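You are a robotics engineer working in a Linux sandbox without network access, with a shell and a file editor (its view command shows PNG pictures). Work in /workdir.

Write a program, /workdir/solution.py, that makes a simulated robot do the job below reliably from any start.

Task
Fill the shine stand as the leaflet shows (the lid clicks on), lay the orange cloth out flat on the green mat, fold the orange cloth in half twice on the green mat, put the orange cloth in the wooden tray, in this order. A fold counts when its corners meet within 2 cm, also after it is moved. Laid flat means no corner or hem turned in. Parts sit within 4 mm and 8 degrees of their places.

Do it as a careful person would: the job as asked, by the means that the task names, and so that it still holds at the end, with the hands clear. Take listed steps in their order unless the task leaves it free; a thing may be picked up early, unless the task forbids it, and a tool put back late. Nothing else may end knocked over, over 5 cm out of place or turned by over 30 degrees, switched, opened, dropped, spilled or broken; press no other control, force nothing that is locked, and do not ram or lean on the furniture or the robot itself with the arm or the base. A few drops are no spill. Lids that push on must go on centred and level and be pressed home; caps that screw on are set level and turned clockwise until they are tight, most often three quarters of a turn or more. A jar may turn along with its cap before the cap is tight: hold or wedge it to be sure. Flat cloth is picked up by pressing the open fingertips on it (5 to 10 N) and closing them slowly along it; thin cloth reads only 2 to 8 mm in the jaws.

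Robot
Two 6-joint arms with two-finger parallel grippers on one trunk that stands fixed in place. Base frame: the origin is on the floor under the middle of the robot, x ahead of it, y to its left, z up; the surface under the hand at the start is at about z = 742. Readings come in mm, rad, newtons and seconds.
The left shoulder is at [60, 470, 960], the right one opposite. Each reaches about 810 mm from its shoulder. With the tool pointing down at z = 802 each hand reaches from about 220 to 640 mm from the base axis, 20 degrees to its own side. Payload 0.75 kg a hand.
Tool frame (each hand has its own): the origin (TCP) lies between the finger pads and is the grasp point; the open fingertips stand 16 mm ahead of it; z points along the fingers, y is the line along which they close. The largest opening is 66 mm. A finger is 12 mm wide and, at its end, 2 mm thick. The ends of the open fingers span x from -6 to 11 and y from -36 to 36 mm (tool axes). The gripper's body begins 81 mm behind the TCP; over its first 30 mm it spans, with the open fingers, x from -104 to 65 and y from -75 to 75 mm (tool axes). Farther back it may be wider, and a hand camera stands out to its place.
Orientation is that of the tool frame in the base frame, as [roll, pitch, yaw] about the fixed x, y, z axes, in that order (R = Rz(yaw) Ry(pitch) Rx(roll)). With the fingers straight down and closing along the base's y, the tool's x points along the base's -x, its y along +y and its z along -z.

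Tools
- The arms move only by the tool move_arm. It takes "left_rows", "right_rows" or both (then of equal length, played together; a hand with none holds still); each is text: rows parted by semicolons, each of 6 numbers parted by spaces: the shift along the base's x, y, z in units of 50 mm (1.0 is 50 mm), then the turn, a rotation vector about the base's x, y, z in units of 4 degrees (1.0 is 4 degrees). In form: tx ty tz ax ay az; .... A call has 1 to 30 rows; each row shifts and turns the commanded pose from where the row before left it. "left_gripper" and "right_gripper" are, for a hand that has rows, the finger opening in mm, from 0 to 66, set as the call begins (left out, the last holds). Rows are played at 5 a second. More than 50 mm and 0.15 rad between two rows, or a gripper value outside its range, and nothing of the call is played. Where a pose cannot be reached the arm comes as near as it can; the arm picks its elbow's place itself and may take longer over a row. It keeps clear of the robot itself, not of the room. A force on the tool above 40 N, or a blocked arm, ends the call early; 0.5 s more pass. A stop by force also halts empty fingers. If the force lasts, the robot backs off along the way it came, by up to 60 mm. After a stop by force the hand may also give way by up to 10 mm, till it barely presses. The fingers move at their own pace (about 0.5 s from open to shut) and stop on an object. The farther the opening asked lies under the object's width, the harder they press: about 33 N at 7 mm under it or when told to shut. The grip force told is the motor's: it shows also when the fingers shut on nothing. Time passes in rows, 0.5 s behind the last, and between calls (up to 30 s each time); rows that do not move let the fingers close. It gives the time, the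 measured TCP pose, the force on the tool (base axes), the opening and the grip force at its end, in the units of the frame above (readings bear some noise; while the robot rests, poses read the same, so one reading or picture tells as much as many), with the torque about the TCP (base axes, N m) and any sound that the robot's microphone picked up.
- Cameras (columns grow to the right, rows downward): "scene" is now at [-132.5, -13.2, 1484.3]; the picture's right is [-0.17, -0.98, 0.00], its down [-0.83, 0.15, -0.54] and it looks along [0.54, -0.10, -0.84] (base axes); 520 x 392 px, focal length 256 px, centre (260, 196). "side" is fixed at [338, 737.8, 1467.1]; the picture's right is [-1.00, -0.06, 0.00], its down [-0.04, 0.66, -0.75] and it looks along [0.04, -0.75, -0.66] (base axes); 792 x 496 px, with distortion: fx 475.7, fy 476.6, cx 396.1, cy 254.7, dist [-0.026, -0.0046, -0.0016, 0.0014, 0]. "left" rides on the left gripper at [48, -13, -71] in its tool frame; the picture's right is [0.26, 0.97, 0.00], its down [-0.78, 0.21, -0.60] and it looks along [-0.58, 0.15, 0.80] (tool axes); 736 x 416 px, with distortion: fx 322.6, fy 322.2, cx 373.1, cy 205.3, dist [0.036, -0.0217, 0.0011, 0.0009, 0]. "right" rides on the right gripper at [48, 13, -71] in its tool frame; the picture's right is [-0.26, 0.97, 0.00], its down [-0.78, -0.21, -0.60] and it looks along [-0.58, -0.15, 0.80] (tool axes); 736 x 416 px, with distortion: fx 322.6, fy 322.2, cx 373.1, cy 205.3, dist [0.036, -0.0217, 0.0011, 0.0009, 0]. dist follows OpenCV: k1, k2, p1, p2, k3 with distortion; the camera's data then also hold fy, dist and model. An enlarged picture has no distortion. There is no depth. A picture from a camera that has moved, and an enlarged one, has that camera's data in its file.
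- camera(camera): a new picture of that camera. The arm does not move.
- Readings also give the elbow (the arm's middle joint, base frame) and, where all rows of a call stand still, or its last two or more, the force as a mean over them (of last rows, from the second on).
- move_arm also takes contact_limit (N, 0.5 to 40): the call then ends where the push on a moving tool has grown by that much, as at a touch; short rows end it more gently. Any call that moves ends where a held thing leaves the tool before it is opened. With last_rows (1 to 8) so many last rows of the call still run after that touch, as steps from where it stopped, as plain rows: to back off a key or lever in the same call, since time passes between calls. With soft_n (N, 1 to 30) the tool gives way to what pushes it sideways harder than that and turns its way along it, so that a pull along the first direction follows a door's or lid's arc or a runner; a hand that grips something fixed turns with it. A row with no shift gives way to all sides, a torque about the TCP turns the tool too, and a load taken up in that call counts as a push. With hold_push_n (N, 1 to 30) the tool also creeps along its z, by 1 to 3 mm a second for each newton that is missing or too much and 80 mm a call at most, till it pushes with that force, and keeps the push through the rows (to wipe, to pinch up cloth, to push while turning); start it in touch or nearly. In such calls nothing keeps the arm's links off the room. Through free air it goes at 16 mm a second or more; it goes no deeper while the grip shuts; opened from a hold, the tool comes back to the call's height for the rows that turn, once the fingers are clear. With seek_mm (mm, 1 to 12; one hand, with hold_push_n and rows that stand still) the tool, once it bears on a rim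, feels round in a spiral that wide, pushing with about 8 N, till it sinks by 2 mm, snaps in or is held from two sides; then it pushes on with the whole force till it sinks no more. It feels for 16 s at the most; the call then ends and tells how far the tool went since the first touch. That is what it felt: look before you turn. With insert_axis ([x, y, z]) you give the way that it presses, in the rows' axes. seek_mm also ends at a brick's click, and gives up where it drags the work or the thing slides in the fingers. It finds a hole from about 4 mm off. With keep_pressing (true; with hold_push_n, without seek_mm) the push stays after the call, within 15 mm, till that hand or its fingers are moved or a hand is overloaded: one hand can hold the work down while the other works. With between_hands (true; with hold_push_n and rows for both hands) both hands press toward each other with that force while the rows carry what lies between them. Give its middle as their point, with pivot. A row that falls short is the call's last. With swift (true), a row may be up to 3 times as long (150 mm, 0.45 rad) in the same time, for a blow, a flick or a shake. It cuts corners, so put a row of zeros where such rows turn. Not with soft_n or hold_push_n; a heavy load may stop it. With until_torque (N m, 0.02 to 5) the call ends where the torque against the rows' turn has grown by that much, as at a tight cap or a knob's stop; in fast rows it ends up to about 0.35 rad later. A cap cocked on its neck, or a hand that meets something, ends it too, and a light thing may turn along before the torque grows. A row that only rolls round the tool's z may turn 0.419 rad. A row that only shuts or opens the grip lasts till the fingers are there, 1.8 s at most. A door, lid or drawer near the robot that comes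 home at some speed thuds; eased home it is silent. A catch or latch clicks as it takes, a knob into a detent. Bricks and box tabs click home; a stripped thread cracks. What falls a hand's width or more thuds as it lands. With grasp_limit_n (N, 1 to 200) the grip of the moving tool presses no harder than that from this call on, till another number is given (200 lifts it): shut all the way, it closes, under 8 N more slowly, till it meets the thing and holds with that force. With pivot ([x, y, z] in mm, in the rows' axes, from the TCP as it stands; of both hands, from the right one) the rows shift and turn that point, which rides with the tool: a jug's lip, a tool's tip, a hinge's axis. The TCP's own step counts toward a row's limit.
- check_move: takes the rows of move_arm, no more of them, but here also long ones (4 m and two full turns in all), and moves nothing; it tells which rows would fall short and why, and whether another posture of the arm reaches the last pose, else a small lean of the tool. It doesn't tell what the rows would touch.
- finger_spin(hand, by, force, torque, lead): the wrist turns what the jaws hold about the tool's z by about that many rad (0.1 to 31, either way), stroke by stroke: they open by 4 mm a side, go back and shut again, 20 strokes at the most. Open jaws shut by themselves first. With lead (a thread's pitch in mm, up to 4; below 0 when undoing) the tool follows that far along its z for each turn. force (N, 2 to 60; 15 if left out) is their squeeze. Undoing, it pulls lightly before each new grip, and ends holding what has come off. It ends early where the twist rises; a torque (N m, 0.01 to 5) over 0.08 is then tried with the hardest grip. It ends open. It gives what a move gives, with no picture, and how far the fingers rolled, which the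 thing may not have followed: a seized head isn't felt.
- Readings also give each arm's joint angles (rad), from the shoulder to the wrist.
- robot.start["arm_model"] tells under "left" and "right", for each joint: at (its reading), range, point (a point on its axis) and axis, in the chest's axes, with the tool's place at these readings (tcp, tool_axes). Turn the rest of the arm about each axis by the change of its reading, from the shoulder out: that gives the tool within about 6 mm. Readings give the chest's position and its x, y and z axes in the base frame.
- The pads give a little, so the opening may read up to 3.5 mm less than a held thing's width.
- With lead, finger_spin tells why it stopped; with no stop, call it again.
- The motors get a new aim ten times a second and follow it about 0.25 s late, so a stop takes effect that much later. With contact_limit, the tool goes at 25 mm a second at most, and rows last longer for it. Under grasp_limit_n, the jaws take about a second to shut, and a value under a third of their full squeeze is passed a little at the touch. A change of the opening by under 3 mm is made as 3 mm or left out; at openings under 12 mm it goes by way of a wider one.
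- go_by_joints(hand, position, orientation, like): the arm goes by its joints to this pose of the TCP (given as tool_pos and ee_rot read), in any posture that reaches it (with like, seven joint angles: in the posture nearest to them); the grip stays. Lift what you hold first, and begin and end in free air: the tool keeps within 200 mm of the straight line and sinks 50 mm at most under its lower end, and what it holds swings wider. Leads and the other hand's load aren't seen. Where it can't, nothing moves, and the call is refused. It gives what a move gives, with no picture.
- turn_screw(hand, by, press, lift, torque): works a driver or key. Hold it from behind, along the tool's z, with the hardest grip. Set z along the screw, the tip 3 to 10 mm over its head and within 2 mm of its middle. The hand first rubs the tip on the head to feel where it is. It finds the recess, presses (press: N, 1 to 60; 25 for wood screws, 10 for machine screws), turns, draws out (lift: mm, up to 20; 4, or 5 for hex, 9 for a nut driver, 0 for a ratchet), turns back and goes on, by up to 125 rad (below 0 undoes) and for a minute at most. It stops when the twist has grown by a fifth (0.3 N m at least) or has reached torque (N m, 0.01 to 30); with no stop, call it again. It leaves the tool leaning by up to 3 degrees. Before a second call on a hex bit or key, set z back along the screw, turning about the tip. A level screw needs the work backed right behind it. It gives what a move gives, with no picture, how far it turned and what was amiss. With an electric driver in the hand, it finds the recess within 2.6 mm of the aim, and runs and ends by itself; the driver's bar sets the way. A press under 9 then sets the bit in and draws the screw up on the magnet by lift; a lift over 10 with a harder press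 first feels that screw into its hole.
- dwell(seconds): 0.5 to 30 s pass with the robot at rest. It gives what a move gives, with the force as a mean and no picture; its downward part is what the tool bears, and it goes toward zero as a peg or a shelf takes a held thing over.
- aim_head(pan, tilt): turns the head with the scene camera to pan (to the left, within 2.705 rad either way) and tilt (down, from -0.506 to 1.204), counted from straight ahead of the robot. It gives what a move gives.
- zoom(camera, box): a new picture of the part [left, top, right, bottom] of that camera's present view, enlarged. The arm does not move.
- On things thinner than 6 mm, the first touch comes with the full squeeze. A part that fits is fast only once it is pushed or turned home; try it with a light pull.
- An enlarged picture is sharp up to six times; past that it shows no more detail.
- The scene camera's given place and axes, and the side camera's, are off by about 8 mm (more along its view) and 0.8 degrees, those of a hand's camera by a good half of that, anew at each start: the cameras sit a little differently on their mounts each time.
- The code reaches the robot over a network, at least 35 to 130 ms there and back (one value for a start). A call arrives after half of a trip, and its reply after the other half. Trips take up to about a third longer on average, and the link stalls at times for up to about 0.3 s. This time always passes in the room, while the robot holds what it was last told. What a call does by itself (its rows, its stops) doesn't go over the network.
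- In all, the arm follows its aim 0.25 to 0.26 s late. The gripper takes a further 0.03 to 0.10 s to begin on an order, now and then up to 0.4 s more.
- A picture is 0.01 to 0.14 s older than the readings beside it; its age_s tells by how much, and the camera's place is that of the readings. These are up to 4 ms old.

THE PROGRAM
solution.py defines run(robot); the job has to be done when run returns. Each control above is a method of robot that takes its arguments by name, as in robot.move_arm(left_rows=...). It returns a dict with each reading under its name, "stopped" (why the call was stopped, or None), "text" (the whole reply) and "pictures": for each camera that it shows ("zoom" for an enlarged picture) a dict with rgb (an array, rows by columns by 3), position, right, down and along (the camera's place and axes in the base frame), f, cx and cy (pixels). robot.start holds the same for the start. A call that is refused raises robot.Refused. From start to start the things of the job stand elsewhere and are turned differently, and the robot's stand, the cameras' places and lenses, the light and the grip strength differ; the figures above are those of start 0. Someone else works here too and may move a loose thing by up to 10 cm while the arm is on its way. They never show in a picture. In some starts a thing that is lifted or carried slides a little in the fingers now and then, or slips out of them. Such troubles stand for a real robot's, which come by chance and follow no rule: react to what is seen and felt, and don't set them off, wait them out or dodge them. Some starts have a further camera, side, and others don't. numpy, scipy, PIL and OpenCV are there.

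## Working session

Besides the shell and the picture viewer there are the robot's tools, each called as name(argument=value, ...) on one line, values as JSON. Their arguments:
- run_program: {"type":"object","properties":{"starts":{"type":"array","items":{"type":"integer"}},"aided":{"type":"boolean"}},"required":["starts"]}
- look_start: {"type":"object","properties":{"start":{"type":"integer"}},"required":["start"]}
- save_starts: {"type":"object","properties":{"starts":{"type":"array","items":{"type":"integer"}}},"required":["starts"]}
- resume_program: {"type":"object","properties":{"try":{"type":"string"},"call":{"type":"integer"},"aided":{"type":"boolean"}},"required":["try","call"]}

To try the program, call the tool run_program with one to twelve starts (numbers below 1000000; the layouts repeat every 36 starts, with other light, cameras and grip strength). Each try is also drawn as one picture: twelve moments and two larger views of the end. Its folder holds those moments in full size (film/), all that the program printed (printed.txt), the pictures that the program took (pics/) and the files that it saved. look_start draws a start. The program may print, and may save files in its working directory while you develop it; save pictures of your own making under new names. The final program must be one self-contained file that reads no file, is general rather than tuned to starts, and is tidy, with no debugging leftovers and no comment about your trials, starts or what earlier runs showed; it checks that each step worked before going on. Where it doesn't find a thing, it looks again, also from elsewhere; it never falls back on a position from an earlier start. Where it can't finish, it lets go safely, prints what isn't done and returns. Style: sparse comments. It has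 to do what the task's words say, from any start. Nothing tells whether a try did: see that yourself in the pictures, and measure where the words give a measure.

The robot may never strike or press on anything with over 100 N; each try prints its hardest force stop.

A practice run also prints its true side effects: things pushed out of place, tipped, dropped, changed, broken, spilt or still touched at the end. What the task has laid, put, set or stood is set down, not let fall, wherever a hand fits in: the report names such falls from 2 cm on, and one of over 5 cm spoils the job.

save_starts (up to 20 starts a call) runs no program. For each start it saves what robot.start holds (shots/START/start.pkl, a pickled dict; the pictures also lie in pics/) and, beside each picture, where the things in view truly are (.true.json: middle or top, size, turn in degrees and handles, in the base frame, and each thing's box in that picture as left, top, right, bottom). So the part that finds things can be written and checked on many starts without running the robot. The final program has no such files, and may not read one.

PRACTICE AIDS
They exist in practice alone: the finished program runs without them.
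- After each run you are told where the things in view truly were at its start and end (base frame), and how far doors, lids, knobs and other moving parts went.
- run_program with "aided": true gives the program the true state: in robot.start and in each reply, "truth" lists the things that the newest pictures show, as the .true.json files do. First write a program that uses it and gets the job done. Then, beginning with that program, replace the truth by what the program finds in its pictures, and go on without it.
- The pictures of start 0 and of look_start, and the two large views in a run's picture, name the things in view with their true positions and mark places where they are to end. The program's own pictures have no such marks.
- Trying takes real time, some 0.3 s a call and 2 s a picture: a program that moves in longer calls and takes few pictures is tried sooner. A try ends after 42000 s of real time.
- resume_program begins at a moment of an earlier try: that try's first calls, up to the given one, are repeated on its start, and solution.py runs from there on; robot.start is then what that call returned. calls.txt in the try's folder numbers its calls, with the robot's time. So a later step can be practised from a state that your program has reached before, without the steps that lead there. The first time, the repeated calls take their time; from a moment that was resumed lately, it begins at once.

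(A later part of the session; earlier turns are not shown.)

View /workdir/tmp/v.png

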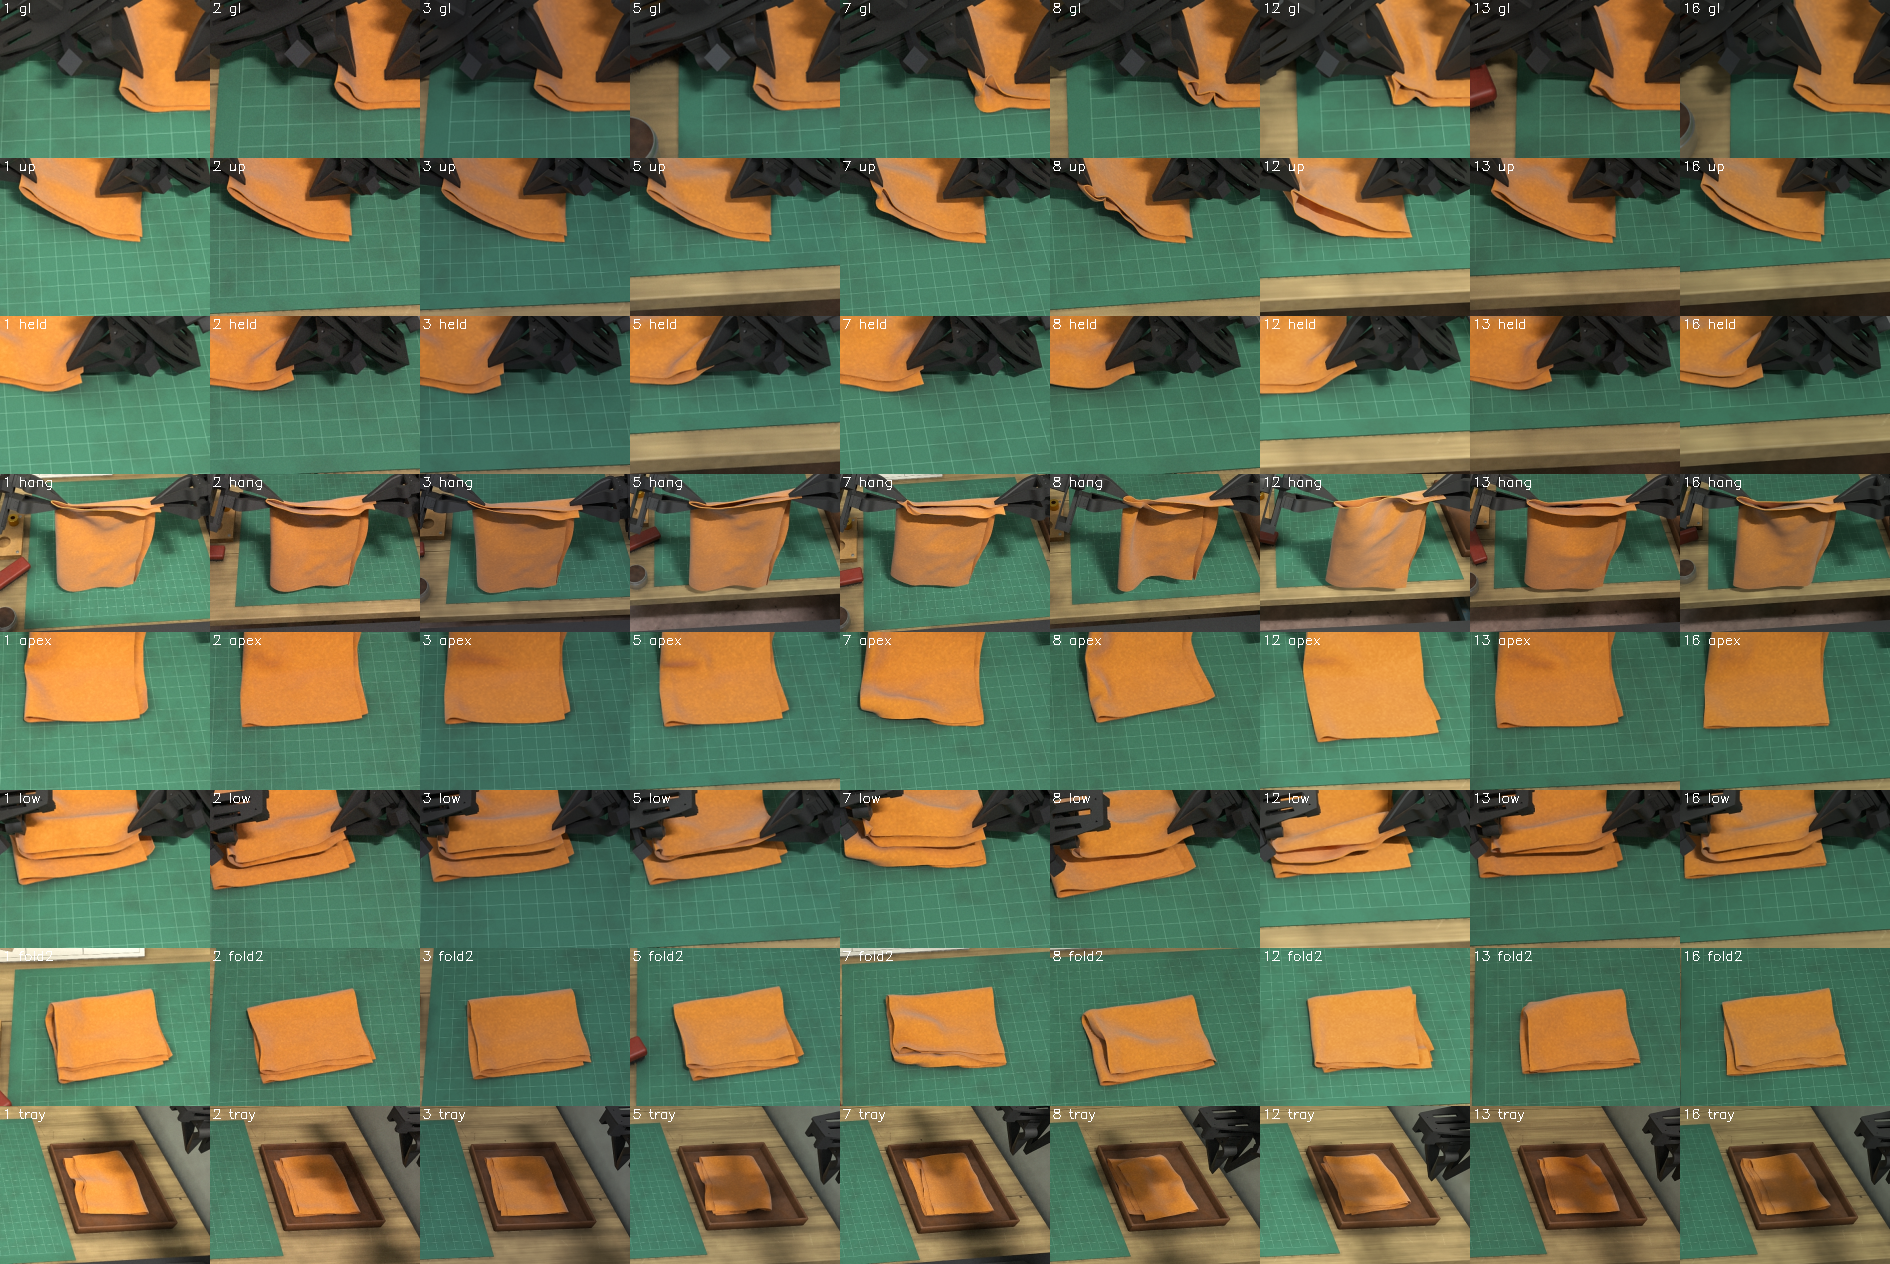

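```bash
cd /workdir && wc -l src/*.py && cat src/cloth.py
```

```text
   216 src/calib.py
    53 src/clear.py
   502 src/cloth.py
   153 src/clothvis.py
   500 src/core.py
   143 src/devlib.py
   318 src/fill.py
    35 src/main.py
    44 src/pair.py
   186 src/things.py
  2150 total
from devlib import *
from calib import *
from clothvis import *
from things import *
from pair import *

# ---------------------------------------------------------------- handling the cloth

BITE, INSET = 36.0, 16.0  # how much cloth a pinch takes up, and how far from a corner it is made
HALF_FOLDED = np.array([148, 88, 0])  # half the sides of the cloth when it is folded once
HOLDING = 0.8  # least jaw reading with cloth between the fingers
SCOOP = 42.0  # the least slope at which the hand clears the mat
P = dict(dy=-11.5, turn=1.3, over=11, ls=52, lunder=19, deep=29, x=26, yaw=-66, roll=50, lx=32, bite=19, pull=10, hold=8, entry=20, slack=0, px=3, py=2, pin=64, pinyaw=1.2, jaw=26, slope=38, under=19, z0=1.5, zig=12)


class Mishap(Trouble):
    """Something that a new attempt may put right."""


class Miss(Mishap):
    """A mishap that leaves the cloth's folds as they were."""


def hem_frame(a, b):
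    """The frame between two points, with a on its +y side."""
    return Pose(at_height((a + b) / 2, MAT_Z), rot_z(heading(a - b) - np.pi / 2))


def touching(arm, tip, yaw):
    axes = arm.easy_tool(tip + FINGERTIP[2] * UP, yaw).R
    return Pose(tip - axes @ FINGERTIP + 6 * abs(axes[2, 0]) * UP, axes)


def scooping(frame, spot, roll=0.0, opening=0.0, slope=SCOOP, yaw=0.0):
    """The hand pointing along the frame's y and down, with its lower fingertip at spot."""
    roll, slope, yaw = np.radians([roll, slope, yaw])
    axes = frame.R @ rot_z(yaw) @ rot([-np.pi / 2 - slope, 0, 0]) @ rot_z(np.pi + roll)
    return Pose(frame.apply(spot) - axes @ (FINGERTIP - [0, np.sign(axes[2, 1]) * opening / 2, 0]), axes)


class Hem:
    """An edge of the cloth between the two hands; the x of its frames points into the cloth."""

    def __init__(self, rig, span):
        self.rig, self.span = rig, span

    def at(self, frame, x, z, roll=0.0, wider=0.0):
        half = (self.span + wider) / 2
        return hands_at(self.rig.arms, frame, [[x, half, z], [x, -half, z]], np.radians(roll))

    def go(self, *stations, **options):
        go(self.rig, *stations, **options)

    def carry(self, frame, *places, **options):
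        carry(self.rig, *(self.at(frame, *place) for place in places), **options)

    def release(self, frame):
        self.carry(frame, (28, 16.5, 35), step=8)
        self.go(self.at(frame, 28, 16.5, 35), grip=44)
        self.go({arm: arm.aim.shifted(-35 * arm.aim.R[:, 2]) for arm in self.rig.arms}, step=12)
        self.leave(frame, 40)

    def leave(self, frame, x):
        self.go(self.at(frame, x, 70), self.at(frame, x, 150, wider=40), step=25)
        self.rig.park()


def go(rig, *stations, **options):
    if not rig.move({arm: [station[arm] for station in stations] for arm in stations[0]}, **options):
        raise Mishap("a move was cut short")


def carry(rig, *stations, **options):
    go(rig, *stations, **options)
    if min(arm.opening for arm in stations[0]) < HOLDING:
        raise Mishap("the cloth slipped out of the fingers")


def raised(station, height):
    return {arm: arm.eased(pose.shifted(height * UP), 9) for arm, pose in station.items()}


def let_go(rig):
    """Lowers any cloth that is held, opens the hands and takes them clear."""
    holding = [arm for arm in rig.arms if HOLDING < arm.opening < 13]
    if holding:
        room = min(arm.aim.apply(hand_points(40))[:, 2].min() for arm in holding) - MAT_Z
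        rig.move({arm: [arm.eased(arm.aim.shifted(min(26 - room, 0) * UP))] for arm in holding}, step=15)
        rig.move({arm: [arm.aim] for arm in holding}, grip=40)
    for arm in rig.arms:
        if arm.aim.p[2] < MAT_Z + 160:
            back = arm.aim.shifted(-40 * arm.aim.R[:, 2])
            rig.move({arm: [arm.eased(back), arm.eased(back.shifted(100 * UP))]}, step=15)
    rig.park()


class Folding:
    def __init__(self, rig, mat, obstacles):
        self.rig, self.mat, self.obstacles = rig, mat, obstacles
        self.left, self.right = rig.arms
        self.tray, self.faces_tray = None, False

    def see(self, point=None, radius=330, height=2):
        return see_cloth(self.rig, self.mat, point, radius, height)

    def press(self, shape, station, force):
        """Sets the fingertips on the cloth, unless it has been moved."""
        rig = self.rig
        go(rig, raised(station, 16))
        rig.settle(raised(station, 14), 1.5, 3)
        if shape and not shape.still_in(rig.head_view(shape.centre, 260), self.mat):
            raise Miss("the cloth was moved")
        go(rig, station, step=5, free=False)
        go(rig, station, rows=2, push=-force * UP)

    def pinch(self, shape, station, force=7.0, lift=33):
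        self.press(shape, station, force)
        go(self.rig, station, rows=2, push=-force * UP, grip=0, grasp_limit_n=200)
        st(self.rig, 'shut', *station)  # DEV
        try:
            carry(self.rig, raised(station, lift), step=15)
        except Mishap:
            raise Miss("the pinch missed")
        finally: st(self.rig, 'lift', *station)  # DEV

    def scoop(self, arm, fold, slope, depth):
        """Slips a finger under the pinned cloth's fold and grips its faces; the fold's y points into the cloth."""
        rig = self.rig

        def at(x, y, z):
            return {arm: scooping(fold, [x, y, z], 180 * (arm is self.left), 26, slope)}

        go(rig, at(0, -10, 12), grip=26)
        rig.settle(at(0, -10, 9), 1.5, 2)
        go(rig, at(0, -7, 1.5), rows=2, free=False)
        self.dev(arm.side[0] + '0', fold, arm)  # DEV
        # Moving to and fro, the finger slides under the fold instead of pushing it along.
        strokes = zip((12, -12) * 4 + (0,), np.linspace(-4, depth, 9))
        go(rig, *(at(x, y, 1.5 + max(y, 0) / 20) for x, y in strokes), step=12, rest=1, free=False)
        self.dev(arm.side[0] + '1', fold, arm); snap(rig, 'h' + arm.side[0], fold.p, 90)  # DEV
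        go(rig, {arm: arm.aim}, rows=2, grip=0, grasp_limit_n=200, free=False)
        self.dev(arm.side[0] + '2', fold, arm); snap(rig, 'g' + arm.side[0], fold.p, 90); st(rig, 'shut', arm)  # DEV
        if arm.opening < HOLDING:
            raise Miss("the fold was not caught")

    def attempt(self, step, shape):
        for _ in range(3):
            try:
                return step(shape)
            except Miss as miss:
                print("Trying again:", miss)
                log('SAY', step.__name__, miss)  # DEV
                let_go(self.rig)
                shape = self.see()
        return step(shape)

    def take_corners(self, shape):
        """Pinches the two corners of the nearest short hem."""
        corners = [corner for corner in shape.corners if corner.angle < 2.2 and corner.bluntness < 8]
        pairs = [(a, b) for a in corners for b in corners if 230 < (b.index - a.index) % len(shape.edge) < 335]
        if not pairs:
            raise Miss("no two corners of the cloth are in sight")
        pair = min(pairs, key=lambda pair: pair[0].p[0] + pair[1].p[0] - pair[0].p[1] + pair[1].p[1])
        grips = {}
        for arm, corner, side in zip(self.rig.arms, pair, (1, -1)):
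            frame = Pose(corner.p, rot_z(corner.inward + side * np.pi / 4))
            grips[arm] = max((hand_at(arm, frame @ Pose([BITE / 2 - 2, -side * INSET, 0], rot_z(turn)), 1.5 * UP, side)
                              for turn in (0, 0.15, 0.3, 0.45, 0.6)),
                             key=lambda grip: min(clearance(grip, self.obstacles, hand_points(40)), 12))
        go(self.rig, raised(grips, 110), grip=BITE + 4)
        self.pinch(shape, grips)
        return hem_frame(pair[0].p, pair[1].p), Hem(self.rig, CLOTH_WIDTH - 2 * INSET - 4)

    def over_hem(self, shape, x, opening):
        """Brings the hands over the near corners, x from the hem; returns the hem's frame and the hem."""
        left, right = (corner.p for corner in shape.extremes()[:2])
        frame, hem = hem_frame(left, right), Hem(self.rig, norm(left - right) - 2 * INSET)
        hem.go(hem.at(frame, x, 150, wider=60), hem.at(frame, x, 70, wider=10), grip=opening)
        return frame, hem

    def take_top_layer(self, shape):
        """Pinches the upper corners of the folded cloth, with all four fingers on that layer."""
        frame, hem = self.over_hem(shape, 29, BITE + 4)
        frame, hem.span = frame @ Pose([0, -4, 0]), hem.span - 8
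        self.pinch(shape, hem.at(frame, 29, 3))
        return frame, hem

    def spread(self, shape):
        """Lifts the cloth by two corners and lays it down from the far end."""
        rig, mat = self.rig, self.mat
        _, hem = self.take_corners(shape)
        remote = np.interp(norm((mat.p - self.left.shoulder)[:2]), [720, 790], [0, 1])
        frame = mat @ Pose([max(-217 + 17 * remote, 250 - mat.p[0]), -8, 0], rot_z(0.13 * remote))
        start = frame @ Pose([0, 12 - 8 * remote, 0])
        aside = start.local(self.left.shoulder) - [0, hem.span / 2, 0]
        far = min(425 - 10 * remote, mat.p[0] + 205 - frame.p[0], aside[0] + np.sqrt(790 ** 2 - aside[1] ** 2))
        hem.carry(start, (170, 200), (230, 350), (far, 346), step=30, rest=7)
        hem.go(hem.at(start, far, 329), hem.at(start, min(far - 60, 340), 282), hem.at(frame, 100, 70), step=25)
        hem.carry(frame, (62, 40, 35), step=18)
        hem.release(frame @ Pose([10, 0, 0]))
        return self.see()

    def smooth(self, shape):
        """Stretches the creases out of the near corners by opening the fingers on them."""
        frame, hem = self.over_hem(shape, 21, 31)
        self.press(shape, hem.at(frame, 21, 1.5), 6)
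        hem.go(hem.at(frame, 18, 1.5), rows=2, push=-6 * UP, grip=42)
        hem.leave(frame, 18)
        return self.see()

    def flatten(self, shape):
        for _ in range(2):
            if shape.area > 0.92 * CLOTH_WIDTH * CLOTH_LENGTH:
                shape = self.smooth(shape)
                if shape.is_flat():
                    return shape
        raise Mishap("the cloth does not lie flat")

    def lay_free_hem(self, frame, hem):
        """Lifts the cloth and lays its hanging half down in front; returns where that hem lies."""
        hem.span -= 5
        hem.carry(frame, (110, 170), (130, 300), (120, 352), step=30)
        place = Pose([max(360, self.mat.p[0] - 150), min(-60, self.mat.p[1] + 50), MAT_Z], self.mat.R)
        hang, half = CLOTH_LENGTH - BITE, CLOTH_LENGTH / 2
        hem.carry(place, (-85, hang + 40), step=30, rest=5)
        # The hanging hem is brushed along the mat, so that it cannot tuck under.
        hem.carry(place, (-85, hang + 24), (33, hang - 25), (half + 8, hang - half + 12), step=25, rest=2)
        return place

    def turn_over(self, shape):
        """Opens the cloth out so that its other hem comes to lie in front."""
        if shape.is_doubled() and np.diff(shape.box()[1]) < 0:
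            shape = self.turn_back(shape)
        frame, hem = self.take_top_layer(shape) if shape.is_doubled() else self.take_corners(shape)
        place = self.lay_free_hem(frame, hem)
        hem.carry(place, (130, 90), (92, 22), step=18)
        hem.go(hem.at(place, 92, 22), grip=44)
        hem.leave(place, 92)
        return self.see()

    def fold_once(self, shape):
        """Lifts the near hem, lays the far one down in front, and brings the near one back onto it."""
        if not shape.is_flat():
            shape = self.flatten(shape)
        frame, hem = self.over_hem(shape, BITE / 2 - 2, BITE + 4)
        self.pinch(shape, hem.at(frame, BITE / 2 - 2, 1.5))
        place = self.lay_free_hem(frame, hem)
        laid = self.see(place.p, 200)
        ends = [laid.corner_toward(place, (-1, side)).p for side in (1, -1)]
        note(self, 'lay1', laid, place, ends)  # DEV
        frame = hem_frame(*ends) @ Pose([-P['over'], P['dy'], 0], rot_z(np.radians(P['turn'])))
        hem.carry(frame, (120, 108), (79, 76, 17), (50, 44, 35), step=18)
        hem.release(frame)
        shape = self.see(place.apply([60, 0, 0]), 210, 4)
        gaps = norm(shape.edge[[corner.index for corner in shape.extremes()[:2]]] - ends)
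        if gaps.max() > 21 or not shape.is_folded_once():
            note(self, 'bad1', shape, self.mat)  # DEV
            raise Mishap("the corners of the first fold do not meet")
        return shape

    def swing(self, shape, start, goal):
        """Slides the folded cloth from pose to pose under two fingertips; its hems are on their -y side."""
        rig = self.rig

        def on(part):
            frame = start.moved(part * start.twist_to(goal))
            reach, (x, y, _) = np.abs(frame.R) @ HALF_FOLDED, frame.p
            if part:
                frame = Pose([max(x, 295 + reach[0]), min(y, self.mat.p[1] + 222 - reach[1]), MAT_Z], frame.R)
            return {arm: touching(arm, frame.apply(spot), frame.yaw + np.pi / 4)
                    for arm, spot in zip(rig.arms, ((-122, 7, 3), (97, 2, 3)))}

        go(rig, raised(on(0), 120), grip=0)
        self.press(shape, on(0), 6)
        go(rig, *map(on, np.linspace(0, 1, 25)[1:]), push=-6 * UP, rest=1)
        go(rig, raised(on(1), 20), raised(on(1), 120), step=20)
        rig.park()
        turned = self.see(goal.p, 230, 3)
        if np.diff(turned.box()[1]) * np.diff(shape.box()[1]) > 0 or abs(turned.box()[0].yaw) > 0.25:
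            raise Mishap("the cloth did not turn")
        return turned

    def turn(self, shape):
        """Turns the folded cloth till its hems lie to the right."""
        left, right = (corner.p for corner in shape.extremes()[:2])
        x, y, _ = self.mat.p
        goal = Pose([376, y + np.interp(x, [445, 495, 545], [-65, -35, 0]), MAT_Z] + HALF_FOLDED)
        return self.swing(shape, Pose(left, rot_z(heading(right - left))) @ Pose(HALF_FOLDED), goal)

    def turn_back(self, shape):
        goal = Pose([self.mat.p[0] - 70, min(-60, self.mat.p[1] + 50), MAT_Z], rot_z(-np.pi / 2))
        return self.swing(shape, shape.box()[0], goal)

    def dev(self, name, frame, arm=None):  # DEV
        arm = arm or self.right; view = hand_view(self.rig, arm); cv2.imwrite('v_%s.png' % name, view.rgb[..., ::-1]); keep(name, view, frame, true_corners(self), arm.pose)  # DEV
        log('TR', name, I(frame.local(true_corners(self))), 'tip', I(frame.local(arm.pose.apply(FINGERTIP))), 'lag', I(arm.aim.twist_to(arm.pose)[:3]), 'F', I(arm.force), [round(a.opening, 1) for a in self.rig.arms])  # DEV

    def pinching(self, frame, spot, tilt, roll=0.0):
        return hand_at(self.left, frame, spot, 0, *np.radians([roll, tilt]))

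    def take_end(self, shape):
        """Lifts the near end by its fold, slips a finger under it and follows the edge to the corners."""
        rig, left, right = self.rig, self.left, self.right
        spine, near, far, _ = (corner.p for corner in shape.extremes())
        laid = Pose(near, rot_z(heading(far - near)))
        x = laid.local(spine)[0] + P['lx']
        fold = Pose(shape.edge_at(laid, x), laid.R @ rot_z(np.pi))
        corner, span = laid, laid.local(fold.p)[1] - P['lunder']
        pin = {right: scooping(laid, [x, span - 40, 3], slope=44)}
        rig.jump(right, scooping(laid, [x, 60, 90], slope=38), True)
        go(rig, {left: self.pinching(laid, [x, span, 120], 25), **raised(pin, 50)}, grip={left: 26, right: 0})
        self.press(shape, pin, P['hold'])
        self.scoop(left, fold, P['ls'], P['lunder'])
        carry(rig, {left: self.pinching(laid, [x, span - 16, 24], 40)}, step=15)
        self.dev('t0', corner)  # DEV
        go(rig, raised(pin, 15), {right: scooping(laid, [x, 55, 33], slope=44)}, step=12)
        top = laid.apply([x, span - P['pull'], 52])
        carry(rig, {left: self.pinching(laid, laid.local(top), 42, 6)}, step=5)
        corner = Pose(self.see(near + [0, 50, 0], 130).corner_toward(laid, (-1, -1)).p, laid.R)
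        x, y, _ = corner.local(top)
        snap(rig, 'up', near + [0, 50, 0], 130); log('TR up', I(corner.local(true_corners(self))), 'span', round(y), I(laid.local(corner.p)))  # DEV
        for entry, depth in ((20, P['deep']), (10, 35), (26, 41)):
            held = self.trace(corner, x, y + 24, y - entry, depth)
            if held:
                return (corner, y + 24, *held)
            go(rig, {right: scooping(corner, [P['x'], 18, 6], 0, 40, 40)}, {right: scooping(corner, [P['x'], -35, 12], 0, 40, 40)}, grip=40, step=10)
            carry(rig, {left: self.pinching(corner, [x, y, 52], 42, 6)}, step=10)
        raise Mishap("the corners could not be taken together")

    def trace(self, corner, lx, span, y, depth):
        """Follows the lifted edge to its corners and grips them; returns how far they stand out of the grip."""
        rig, left, right = self.rig, self.left, self.right
        x = 0.7 * (lx - P['lx'])

        def tracing(x, y, z=8, yaw=P['yaw'], slope=38, roll=P['roll']):
            return scooping(corner, [x, y, z], roll, 66, slope, yaw)

        go(rig, {right: tracing(-14, 10, 40, -45, 34, 5)}, {right: tracing(x - 20, y - 16, 22)}, grip=66, step=15)
        rig.settle({right: tracing(x - 16, y, 8)}, 2, 2)
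        go(rig, {right: tracing(x + 32, y - 6, 8)}, step=8)
        self.dev('t1', corner); snap(rig, 'in', corner.p + [0, 70, 0], 130)  # DEV
        last = (P['x'], depth, 6)
        go(rig, {left: self.pinching(corner, [lx, span - 9, 44], 30, -5), right: tracing(38, depth + 5, 7, -55, 36, 0)}, step=5)
        self.dev('t2', corner)  # DEV
        go(rig, {left: self.pinching(corner, [lx, span - 5, 34], 24, -12), right: tracing(*last, 0, 40, 0)}, rows=12)
        self.dev('t3', corner)  # DEV
        go(rig, {right: scooping(corner, last, 0, 34, 40)}, rows=2, grip=0, grasp_limit_n=200)
        held = self.see(corner.p, 110, 21)
        ray = held.view.pose.p - at_height(held.corner_toward(corner, (-1, -1)).p, MAT_Z + 21)
        eye, ray = right.pose.local(held.view.pose.p), ray @ right.pose.R
        aside, _, deep = (eye - ray * eye[1] / ray[1] - FINGERTIP) * [1, 1, -1]
        true = (right.pose.local(true_corners(self))[[0, 3]] - FINGERTIP) * [1, 1, -1]  # DEV
        log('TR held', I([aside, deep]), I(true), round(right.opening, 1)); note(self, 'held', held, corner)  # DEV
        if right.opening > 2.05 and aside + deep < 75 and deep > 8:
            return min(aside, 5 + 0.72 * aside), min(deep, 38)
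        return None

    def fold_again(self, shape):
        """Lifts the near end, lays the far one down in front, and brings the near one back onto it."""
        rig, left, right = self.rig, self.left, self.right
        corner, span, aside, deep = self.take_end(shape)

        def both(frame, x, z, skew=0.0):
            upright = np.interp(z, [15, 140], [0, 1])
            ahead = (P['lx'] - aside) * rot_y(upright * np.pi / 2)[:, 0]
            spot = ahead + [x + skew, span - deep - P['slack'], z]
            return {left: self.pinching(frame, spot, np.interp(z, [70, 250], [18, 72]), np.interp(z, [90, 280], [-20, 35])),
                    right: scooping(frame, [x, 0, z], 10 + 8 * upright, 0, SCOOP - 31 * upright)}

        start = Pose([370, min(corner.p[1] + 20, self.mat.p[1] - 25), MAT_Z], corner.R)
        hang, half = 300 - aside, 150
        carry(rig, both(corner @ Pose([0, 27, 0]), 45, 70), both(start, 90, 200), both(start, 80, hang + 35), step=25)
        carry(rig, both(start, -85, hang + 40), step=30, rest=5)
        keep('hang', snap(rig, 'hang', start.apply([-85, 70, 170]), 200), right.pose, true_corners(self), start); log('TR hang', I(start.local(true_corners(self))))  # DEV
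        carry(rig, *(both(start, x, hang + z) for x, z in ((-85, 24), (33, -8), (100, -60), (180, -138))), step=14, rest=2)
        laid = self.see(start.apply([70, 60, 0]), 150, 3)
        goal = Pose(laid.corner_toward(corner, (-1, -1)).p, corner.R)
        note(self, 'apex', laid, goal)  # DEV
        skew = np.clip(goal.local(laid.corner_toward(corner, (-1, 1)).p)[0] - 4, -20, 10)
        offset, r = Pose([aside - P['px'], deep + P['py'], 0]), half + 2 - aside
        place = goal @ offset
        carry(rig, *(both(place, x * r, z * r, skew) for x, z in ((0.55, 0.78), (0.27, 0.52), (0.1, 0.3))), step=15)
        laid = self.see(goal.apply([0, 50, 0]), 130, 3)
        drift = goal.local(laid.corner_toward(corner, (-1, -1)).p)
        note(self, 'low', laid, goal); log('TR drift', I(drift), round(skew))  # DEV
        goal = goal @ Pose(np.clip(drift, [-6, -10, 0], [24, 10, 0]))
        self.place = goal  # DEV
        place = goal @ offset
        carry(rig, both(place, 3, 20, skew), step=8)
        go(rig, {left: left.aim}, grip=30)
        go(rig, {left: left.aim.shifted(-35 * left.aim.R[:, 2])}, {left: left.aim.shifted([-20, 20, 110])}, step=12)
        rig.park(left)
        rig.settle({right: scooping(place, [0, 0, 14], 5)}, 1.0, 3)
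        go(rig, {right: scooping(place, [0, 0, 14], 5, 14)}, grip=14)
        go(rig, {right: scooping(place, [0, -deep - 16, 16], 5, 14)}, step=6)
        go(rig, {right: right.aim.shifted(90 * UP)})
        rig.park()
        shape = self.see(goal.apply([75, 85, 0]), 170, 6)
        log('is_folded2', I(shape.box()[1]), round(shape.area / shape.box()[1].prod(), 2), int(shape.creases(25)), int(shape.creases(35)), I(goal.local(shape.extremes()[1].p)))  # DEV
        if not shape.measures(CLOTH_LENGTH / 2 + 10, CLOTH_WIDTH / 2 + 18, 24):
            note(self, 'bad2', shape, self.mat)  # DEV
            raise Trouble("the corners of the second fold do not meet")
        return shape

    def fold(self):
        """Lays the cloth flat and folds it twice, starting afresh where a step goes wrong."""
        steps = [self.turn_over, self.spread, self.flatten, self.fold_once, self.turn, self.fold_again]
        for round_ in range(5):
            try:
                shape = self.see()
                afresh = round_ in (2, 4) or round_ > 0 and shape.is_doubled()
                for step in steps[0 if afresh else 1:]:
                    if P.get('fail') == step.__name__: P['fail'] = None; raise Mishap('forced')  # DEV
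                    shape = self.attempt(step, shape)
                    report(self, step.__name__, shape)  # DEV
                return
            except Mishap as mishap:
                print("Laying the cloth out again:", mishap)
                log('SAY', step.__name__, mishap)  # DEV
                let_go(self.rig)
        raise Trouble("the cloth could not be folded neatly")

    def find_tray(self):
        """Where the tray stands now; its frame is turned least from the base's axes."""
        middle = self.mat.apply([0, -350, 0])
        for radius in (260, 420):
            view = self.rig.head_view(middle, radius)
            hide_arm(view, self.right)
            fits = [TRAY.refine([view], self.tray)] if self.tray else []
            pose, support = max(fits + [TRAY.search(view, middle, (radius, radius))], key=lambda fit: fit[1])
            log('tray', round(support, 2), pose and self.mat.local(pose.p))  # DEV
            if support > TRAY.enough:
                self.tray = pose
                return Pose(at_height(pose.p, MAT_Z), rot_z(wrap(pose.yaw, np.pi / 2)))
        raise Trouble("the wooden tray was not found")

    def slide(self, shape, start, goal):
        """Slides the folded cloth from pose to pose under the open fingers."""
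        rig, right = self.rig, self.right

        def on(part):
            return {right: hand_at(right, start.moved(part * start.twist_to(goal)), [10, 0, 5], 1)}

        go(rig, raised(on(0), 120), grip=60)
        self.press(shape, on(0), 7)
        go(rig, *map(on, np.linspace(0, 1, 21)[1:]), push=-7 * UP, rest=1)
        go(rig, raised(on(1), 20), raised(on(1), 120), step=20)
        rig.park()

    def face_tray(self, shape):
        """Turns the folded cloth till its last fold faces the tray."""
        tray = self.find_tray()
        goal = Pose([np.clip(tray.p[0], 410, 460), min(-45, self.mat.p[1] + 120), MAT_Z], self.mat.R @ rot_z(-np.pi / 2))
        self.slide(shape, shape.box()[0] @ Pose(np.zeros(3), rot_z(-np.pi / 2 * self.faces_tray)), goal)
        self.faces_tray = True
        return self.see(goal.p, 170, 6)

    def stow(self, shape):
        """Pins the folded cloth, slips a finger under its last fold, and draws it into the tray by that."""
        rig, left, right = self.rig, self.left, self.right
        tray, box = self.find_tray(), shape.box()[0]
        spine = Pose(shape.edge_at(box @ Pose(np.zeros(3), rot_z(np.pi)), 0), box.R)

        def at(frame, y, z, slope, opening=0.0):
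            return {right: scooping(frame, [0, y, z], 0, opening, slope)}

        pin = {left: touching(left, spine.apply([0, P['pin'], 6]), left.outward(spine.p) + P['pinyaw'])}
        go(rig, {**raised(pin, 110), **at(spine, -30, 110, 50, P['jaw'])}, grip={left: 0, right: P['jaw']})
        self.press(shape, pin, 8)
        self.scoop(right, spine, P['slope'], P['under'])
        go(rig, raised(pin, 20), raised(pin, 120), step=20)
        rig.park(left)
        carry(rig, at(spine, 10, 30, 45), at(tray, 160, 50, 55), step=12)
        tray = self.find_tray()
        carry(rig, at(tray, 80, 50, 60), at(tray, 0, 36, 68), step=12)
        snap(rig, 'h2', tray.apply([0, 80, 0]), 150); log('TR tow', spread(true_corners(self), 2), I(tray.local(true_corners(self))))  # DEV
        carry(rig, at(tray, -42, 20, 74), at(tray, -50, 9, 75), step=8)
        go(rig, at(tray, -62, 9, 75, 22), grip=22)
        go(rig, at(tray, -74, 32, 82, 22), at(tray, -60, 130, 90), step=15)
        rig.park()
        return tray

    def put_away(self):
        for _ in range(3):
            try:
                shape = self.attempt(self.face_tray, self.see(None, 280, 6))
                report(self, 'face', shape)  # DEV
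                tray = self.attempt(self.stow, shape)
            except Mishap as mishap:
                print("Trying again:", mishap)
                log('SAY stow', mishap)  # DEV
                let_go(self.rig)
                continue
            for _ in range(3):
                stowed = see_cloth_in_tray(self.rig, tray, shape)
                if stowed is None or box_distance(tray.local(stowed.centre), TRAY.half, 0) > -45:
                    break
                report(self, 'stow', stowed); log('in tray', round(box_distance(tray.local(stowed.edge), TRAY.half, 0).max()), I(stowed.box()[1]))  # DEV
                if box_distance(tray.local(stowed.edge), TRAY.half, 0).max() < -2:
                    return
                self.slide(None, *(Pose(p + 6 * UP, tray.R @ rot_z(-np.pi / 2)) for p in (stowed.centre, tray.p)))
        raise Trouble("the cloth does not lie in the tray")
```

```bash
cd /workdir && diff dev/cloth_073.py src/cloth.py; cat src/main.py; cat dev/build.py; cat dev/full_cloth.py; cat dev/full.py
```

```text
13c13
< P = dict(dy=-11.5, turn=1.8, over=9, deep=29, x=26, yaw=-66, roll=50, lx=32, bite=19, pull=6, hold=13, entry=20, slack=0, px=3, py=2, pin=64, pinyaw=1.2, jaw=26, slope=38, under=19, z0=1.5, zig=12)
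---
> P = dict(dy=-11.5, turn=1.3, over=11, ls=52, lunder=19, deep=29, x=26, yaw=-66, roll=50, lx=32, bite=19, pull=10, hold=8, entry=20, slack=0, px=3, py=2, pin=64, pinyaw=1.2, jaw=26, slope=38, under=19, z0=1.5, zig=12)
38c38
<     return Pose(frame.apply(spot) - axes @ (FINGERTIP - [0, opening / 2, 0]), axes)
---
>     return Pose(frame.apply(spot) - axes @ (FINGERTIP - [0, np.sign(axes[2, 1]) * opening / 2, 0]), axes)
125a126,145
>     def scoop(self, arm, fold, slope, depth):
>         """Slips a finger under the pinned cloth's fold and grips its faces; the fold's y points into the cloth."""
>         rig = self.rig
> 
>         def at(x, y, z):
>             return {arm: scooping(fold, [x, y, z], 180 * (arm is self.left), 26, slope)}
> 
>         go(rig, at(0, -10, 12), grip=26)
>         rig.settle(at(0, -10, 9), 1.5, 2)
>         go(rig, at(0, -7, 1.5), rows=2, free=False)
>         self.dev(arm.side[0] + '0', fold, arm)  # DEV
>         # Moving to and fro, the finger slides under the fold instead of pushing it along.
>         strokes = zip((12, -12) * 4 + (0,), np.linspace(-4, depth, 9))
>         go(rig, *(at(x, y, 1.5 + max(y, 0) / 20) for x, y in strokes), step=12, rest=1, free=False)
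>         self.dev(arm.side[0] + '1', fold, arm); snap(rig, 'h' + arm.side[0], fold.p, 90)  # DEV
>         go(rig, {arm: arm.aim}, rows=2, grip=0, grasp_limit_n=200, free=False)
>         self.dev(arm.side[0] + '2', fold, arm); snap(rig, 'g' + arm.side[0], fold.p, 90); st(rig, 'shut', arm)  # DEV
>         if arm.opening < HOLDING:
>             raise Miss("the fold was not caught")
> 
267c287
<         goal = Pose([376, min(0.5 * y - 80, y + 0.45 * x - 232), MAT_Z] + HALF_FOLDED)
---
>         goal = Pose([376, y + np.interp(x, [445, 495, 545], [-65, -35, 0]), MAT_Z] + HALF_FOLDED)
274,276c294,296
<     def dev(self, name, frame):  # DEV
<         view = hand_view(self.rig, self.right); cv2.imwrite('v_%s.png' % name, view.rgb[..., ::-1]); keep(name, view, frame, true_corners(self), self.right.pose)  # DEV
<         log('TR', name, I(frame.local(true_corners(self))), 'tip', I(frame.local(self.right.pose.apply(FINGERTIP))), 'lag', I(self.right.aim.twist_to(self.right.pose)[:3]), 'F', I(self.right.force), [round(a.opening, 1) for a in self.rig.arms])  # DEV
---
>     def dev(self, name, frame, arm=None):  # DEV
>         arm = arm or self.right; view = hand_view(self.rig, arm); cv2.imwrite('v_%s.png' % name, view.rgb[..., ::-1]); keep(name, view, frame, true_corners(self), arm.pose)  # DEV
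>         log('TR', name, I(frame.local(true_corners(self))), 'tip', I(frame.local(arm.pose.apply(FINGERTIP))), 'lag', I(arm.aim.twist_to(arm.pose)[:3]), 'F', I(arm.force), [round(a.opening, 1) for a in self.rig.arms])  # DEV
287,290c307,311
<         corner, span = laid, laid.local(shape.edge_at(laid, x))[1] - P['bite']
<         pin = {right: scooping(laid, [x, 55, 3], slope=44)}
<         rig.jump(right, scooping(laid, [x, 30, 90], slope=38), True)
<         go(rig, {left: self.pinching(laid, [x, span, 120], 15), **raised(pin, 50)}, grip={left: 2 * P['bite'] + 10, right: 0})
---
>         fold = Pose(shape.edge_at(laid, x), laid.R @ rot_z(np.pi))
>         corner, span = laid, laid.local(fold.p)[1] - P['lunder']
>         pin = {right: scooping(laid, [x, span - 40, 3], slope=44)}
>         rig.jump(right, scooping(laid, [x, 60, 90], slope=38), True)
>         go(rig, {left: self.pinching(laid, [x, span, 120], 25), **raised(pin, 50)}, grip={left: 26, right: 0})
292,293c313,314
<         self.pinch(None, {left: self.pinching(laid, [x, span, 2.5], 4)}, 6, 12)
<         carry(rig, {left: self.pinching(laid, [x, span - 12, 33], 22)}, {left: self.pinching(laid, [x, span - 24, 52], 42, 6)}, step=15)
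---
>         self.scoop(left, fold, P['ls'], P['lunder'])
>         carry(rig, {left: self.pinching(laid, [x, span - 16, 24], 40)}, step=15)
295c316
<         go(rig, raised(pin, 30), step=12)
---
>         go(rig, raised(pin, 15), {right: scooping(laid, [x, 55, 33], slope=44)}, step=12)
449,460c470
<         go(rig, at(spine, -10, 12, P['slope'], P['jaw']))
<         rig.settle(at(spine, -10, 9, P['slope'], P['jaw']), 1.5, 2)
<         go(rig, at(spine, -7, P['z0'], P['slope'], P['jaw']), rows=2, free=False)
<         self.dev('s0', spine)  # DEV
<         # Moving to and fro, the finger slides under the fold instead of pushing it along.
<         go(rig, *(at(spine @ Pose([P['zig'] * x, 0, 0]), y, P['z0'] + max(y, 0) / 20, P['slope'], P['jaw'])
<                   for x, y in zip((1, -1, 1, -1, 1, -1, 1, -1, 0), np.linspace(-4, P['under'], 9))), step=12, rest=1, free=False)
<         self.dev('s1', spine); snap(rig, 'h1', spine.p, 90)  # DEV
<         go(rig, {right: right.aim}, rows=2, grip=0, grasp_limit_n=200, free=False)
<         if right.opening < HOLDING:
<             raise Miss("the fold was not caught")
<         self.dev('s2', spine); snap(rig, 'h3', spine.p, 90)  # DEV
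---
>         self.scoop(right, spine, P['slope'], P['under'])
from fill import *
from cloth import *

# ---------------------------------------------------------------- the job

def get_ready(rig):
    """Finds the mat and calibrates the cameras and the hands on it."""
    for arm in rig.arms:
        rig.jump(arm, arm.home)
    mat = find_mat(rig)
    calibrate_hands(rig, mat)
    rig.park()
    return recentre(rig, mat)


def run(robot):
    robot = Proxy(robot)  # DEV
    rig = Rig(robot)
    to_do = ["fill the shine stand", "lay the cloth flat and fold it twice", "put the cloth in the tray"]
    try:
        mat = get_ready(rig)
        TM.append(np.array(robot.truth['green mat']['top'])); side_init(rig)  # DEV
        filling = Filling(rig, mat)
        filling.fill()
        to_do.pop(0)
        folding = Folding(rig, mat, filling.solids()[1:])
        folding.fold()
        to_do.pop(0)
        folding.put_away()
        print("The job is done.")
        log('DONE')  # DEV
    except (Trouble, robot.Refused) as trouble:
        print("Stopped: %s. Not done: %s." % (trouble, "; ".join(to_do)))
        log('TROUBLE', trouble)  # DEV
        let_go(rig)
"build.py [out]: the single-file program"
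import re,sys
out=[]
for m in 'core calib clear things fill pair clothvis cloth main'.split():
    t=''.join(l for l in open('/workdir/src/%s.py'%m) if not re.match(r'from \w+ import \*',l) and not l.rstrip().endswith('# DEV'))
    out.append(t.strip('\n')+'\n')
s='"""Fills the shine stand, lays the cloth flat, folds it twice and puts it in the tray."""\n'+'\n\n'.join(out)
open((sys.argv[1:] or ['/workdir/solution.py'])[0],'w').write(s)
import sys; sys.path.insert(0,'/workdir/src')
from cloth import *
V={3:dict(ls=45),16:dict(ls=45),12:dict(ls=45),2:dict(ls=60),5:dict(ls=60)}
def run(robot):
    P.update(V.get(start_no(),{}))
    try:
        rig,mat=begin(robot); virtual_stand(mat); f=Folding(rig,mat,VS); f.fold(); f.put_away(); log('DONE')
    except Trouble as e: log('TROUBLE',e); let_go(rig)
import sys; sys.path.insert(0,'/workdir/src')
from main import run
```

```bash
cd /workdir && cp src/cloth.py dev/cloth_074.py && cp dev/cloth_073.py src/cloth.py && python3 dev/build.py && wc solution.py && python3 -m pyflakes solution.py 2>&1 | head -20; python3 -c "import solution" ; grep -n "log(\|snap(\|note(\|report(\|st(rig\|st(self\|keep(\|true_corners\|\.truth" solution.py | head; ls runs | tail -12
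```

```text
 1927 11251 93923 solution.py
python3.13: No module named pyflakes
526:    light = np.log(view.rgb[..., :2].sum(2, dtype=np.float32) + 10)
695:    pending = list(rig.arms)
791:    return np.log(blur(rgb, 0.7) + 8)
1062:                       post(self.stand.apply(at_height(BUSH, 0)), 12, TABLE_Z + BUSH_TOP),
1301:    logs = np.log(blur(rgb, 0.8) + 8)
073_start3
073_start7
073_start8
074_start1
074_start12
074_start13
074_start16
074_start2
074_start3
074_start5
074_start7
074_start8
```

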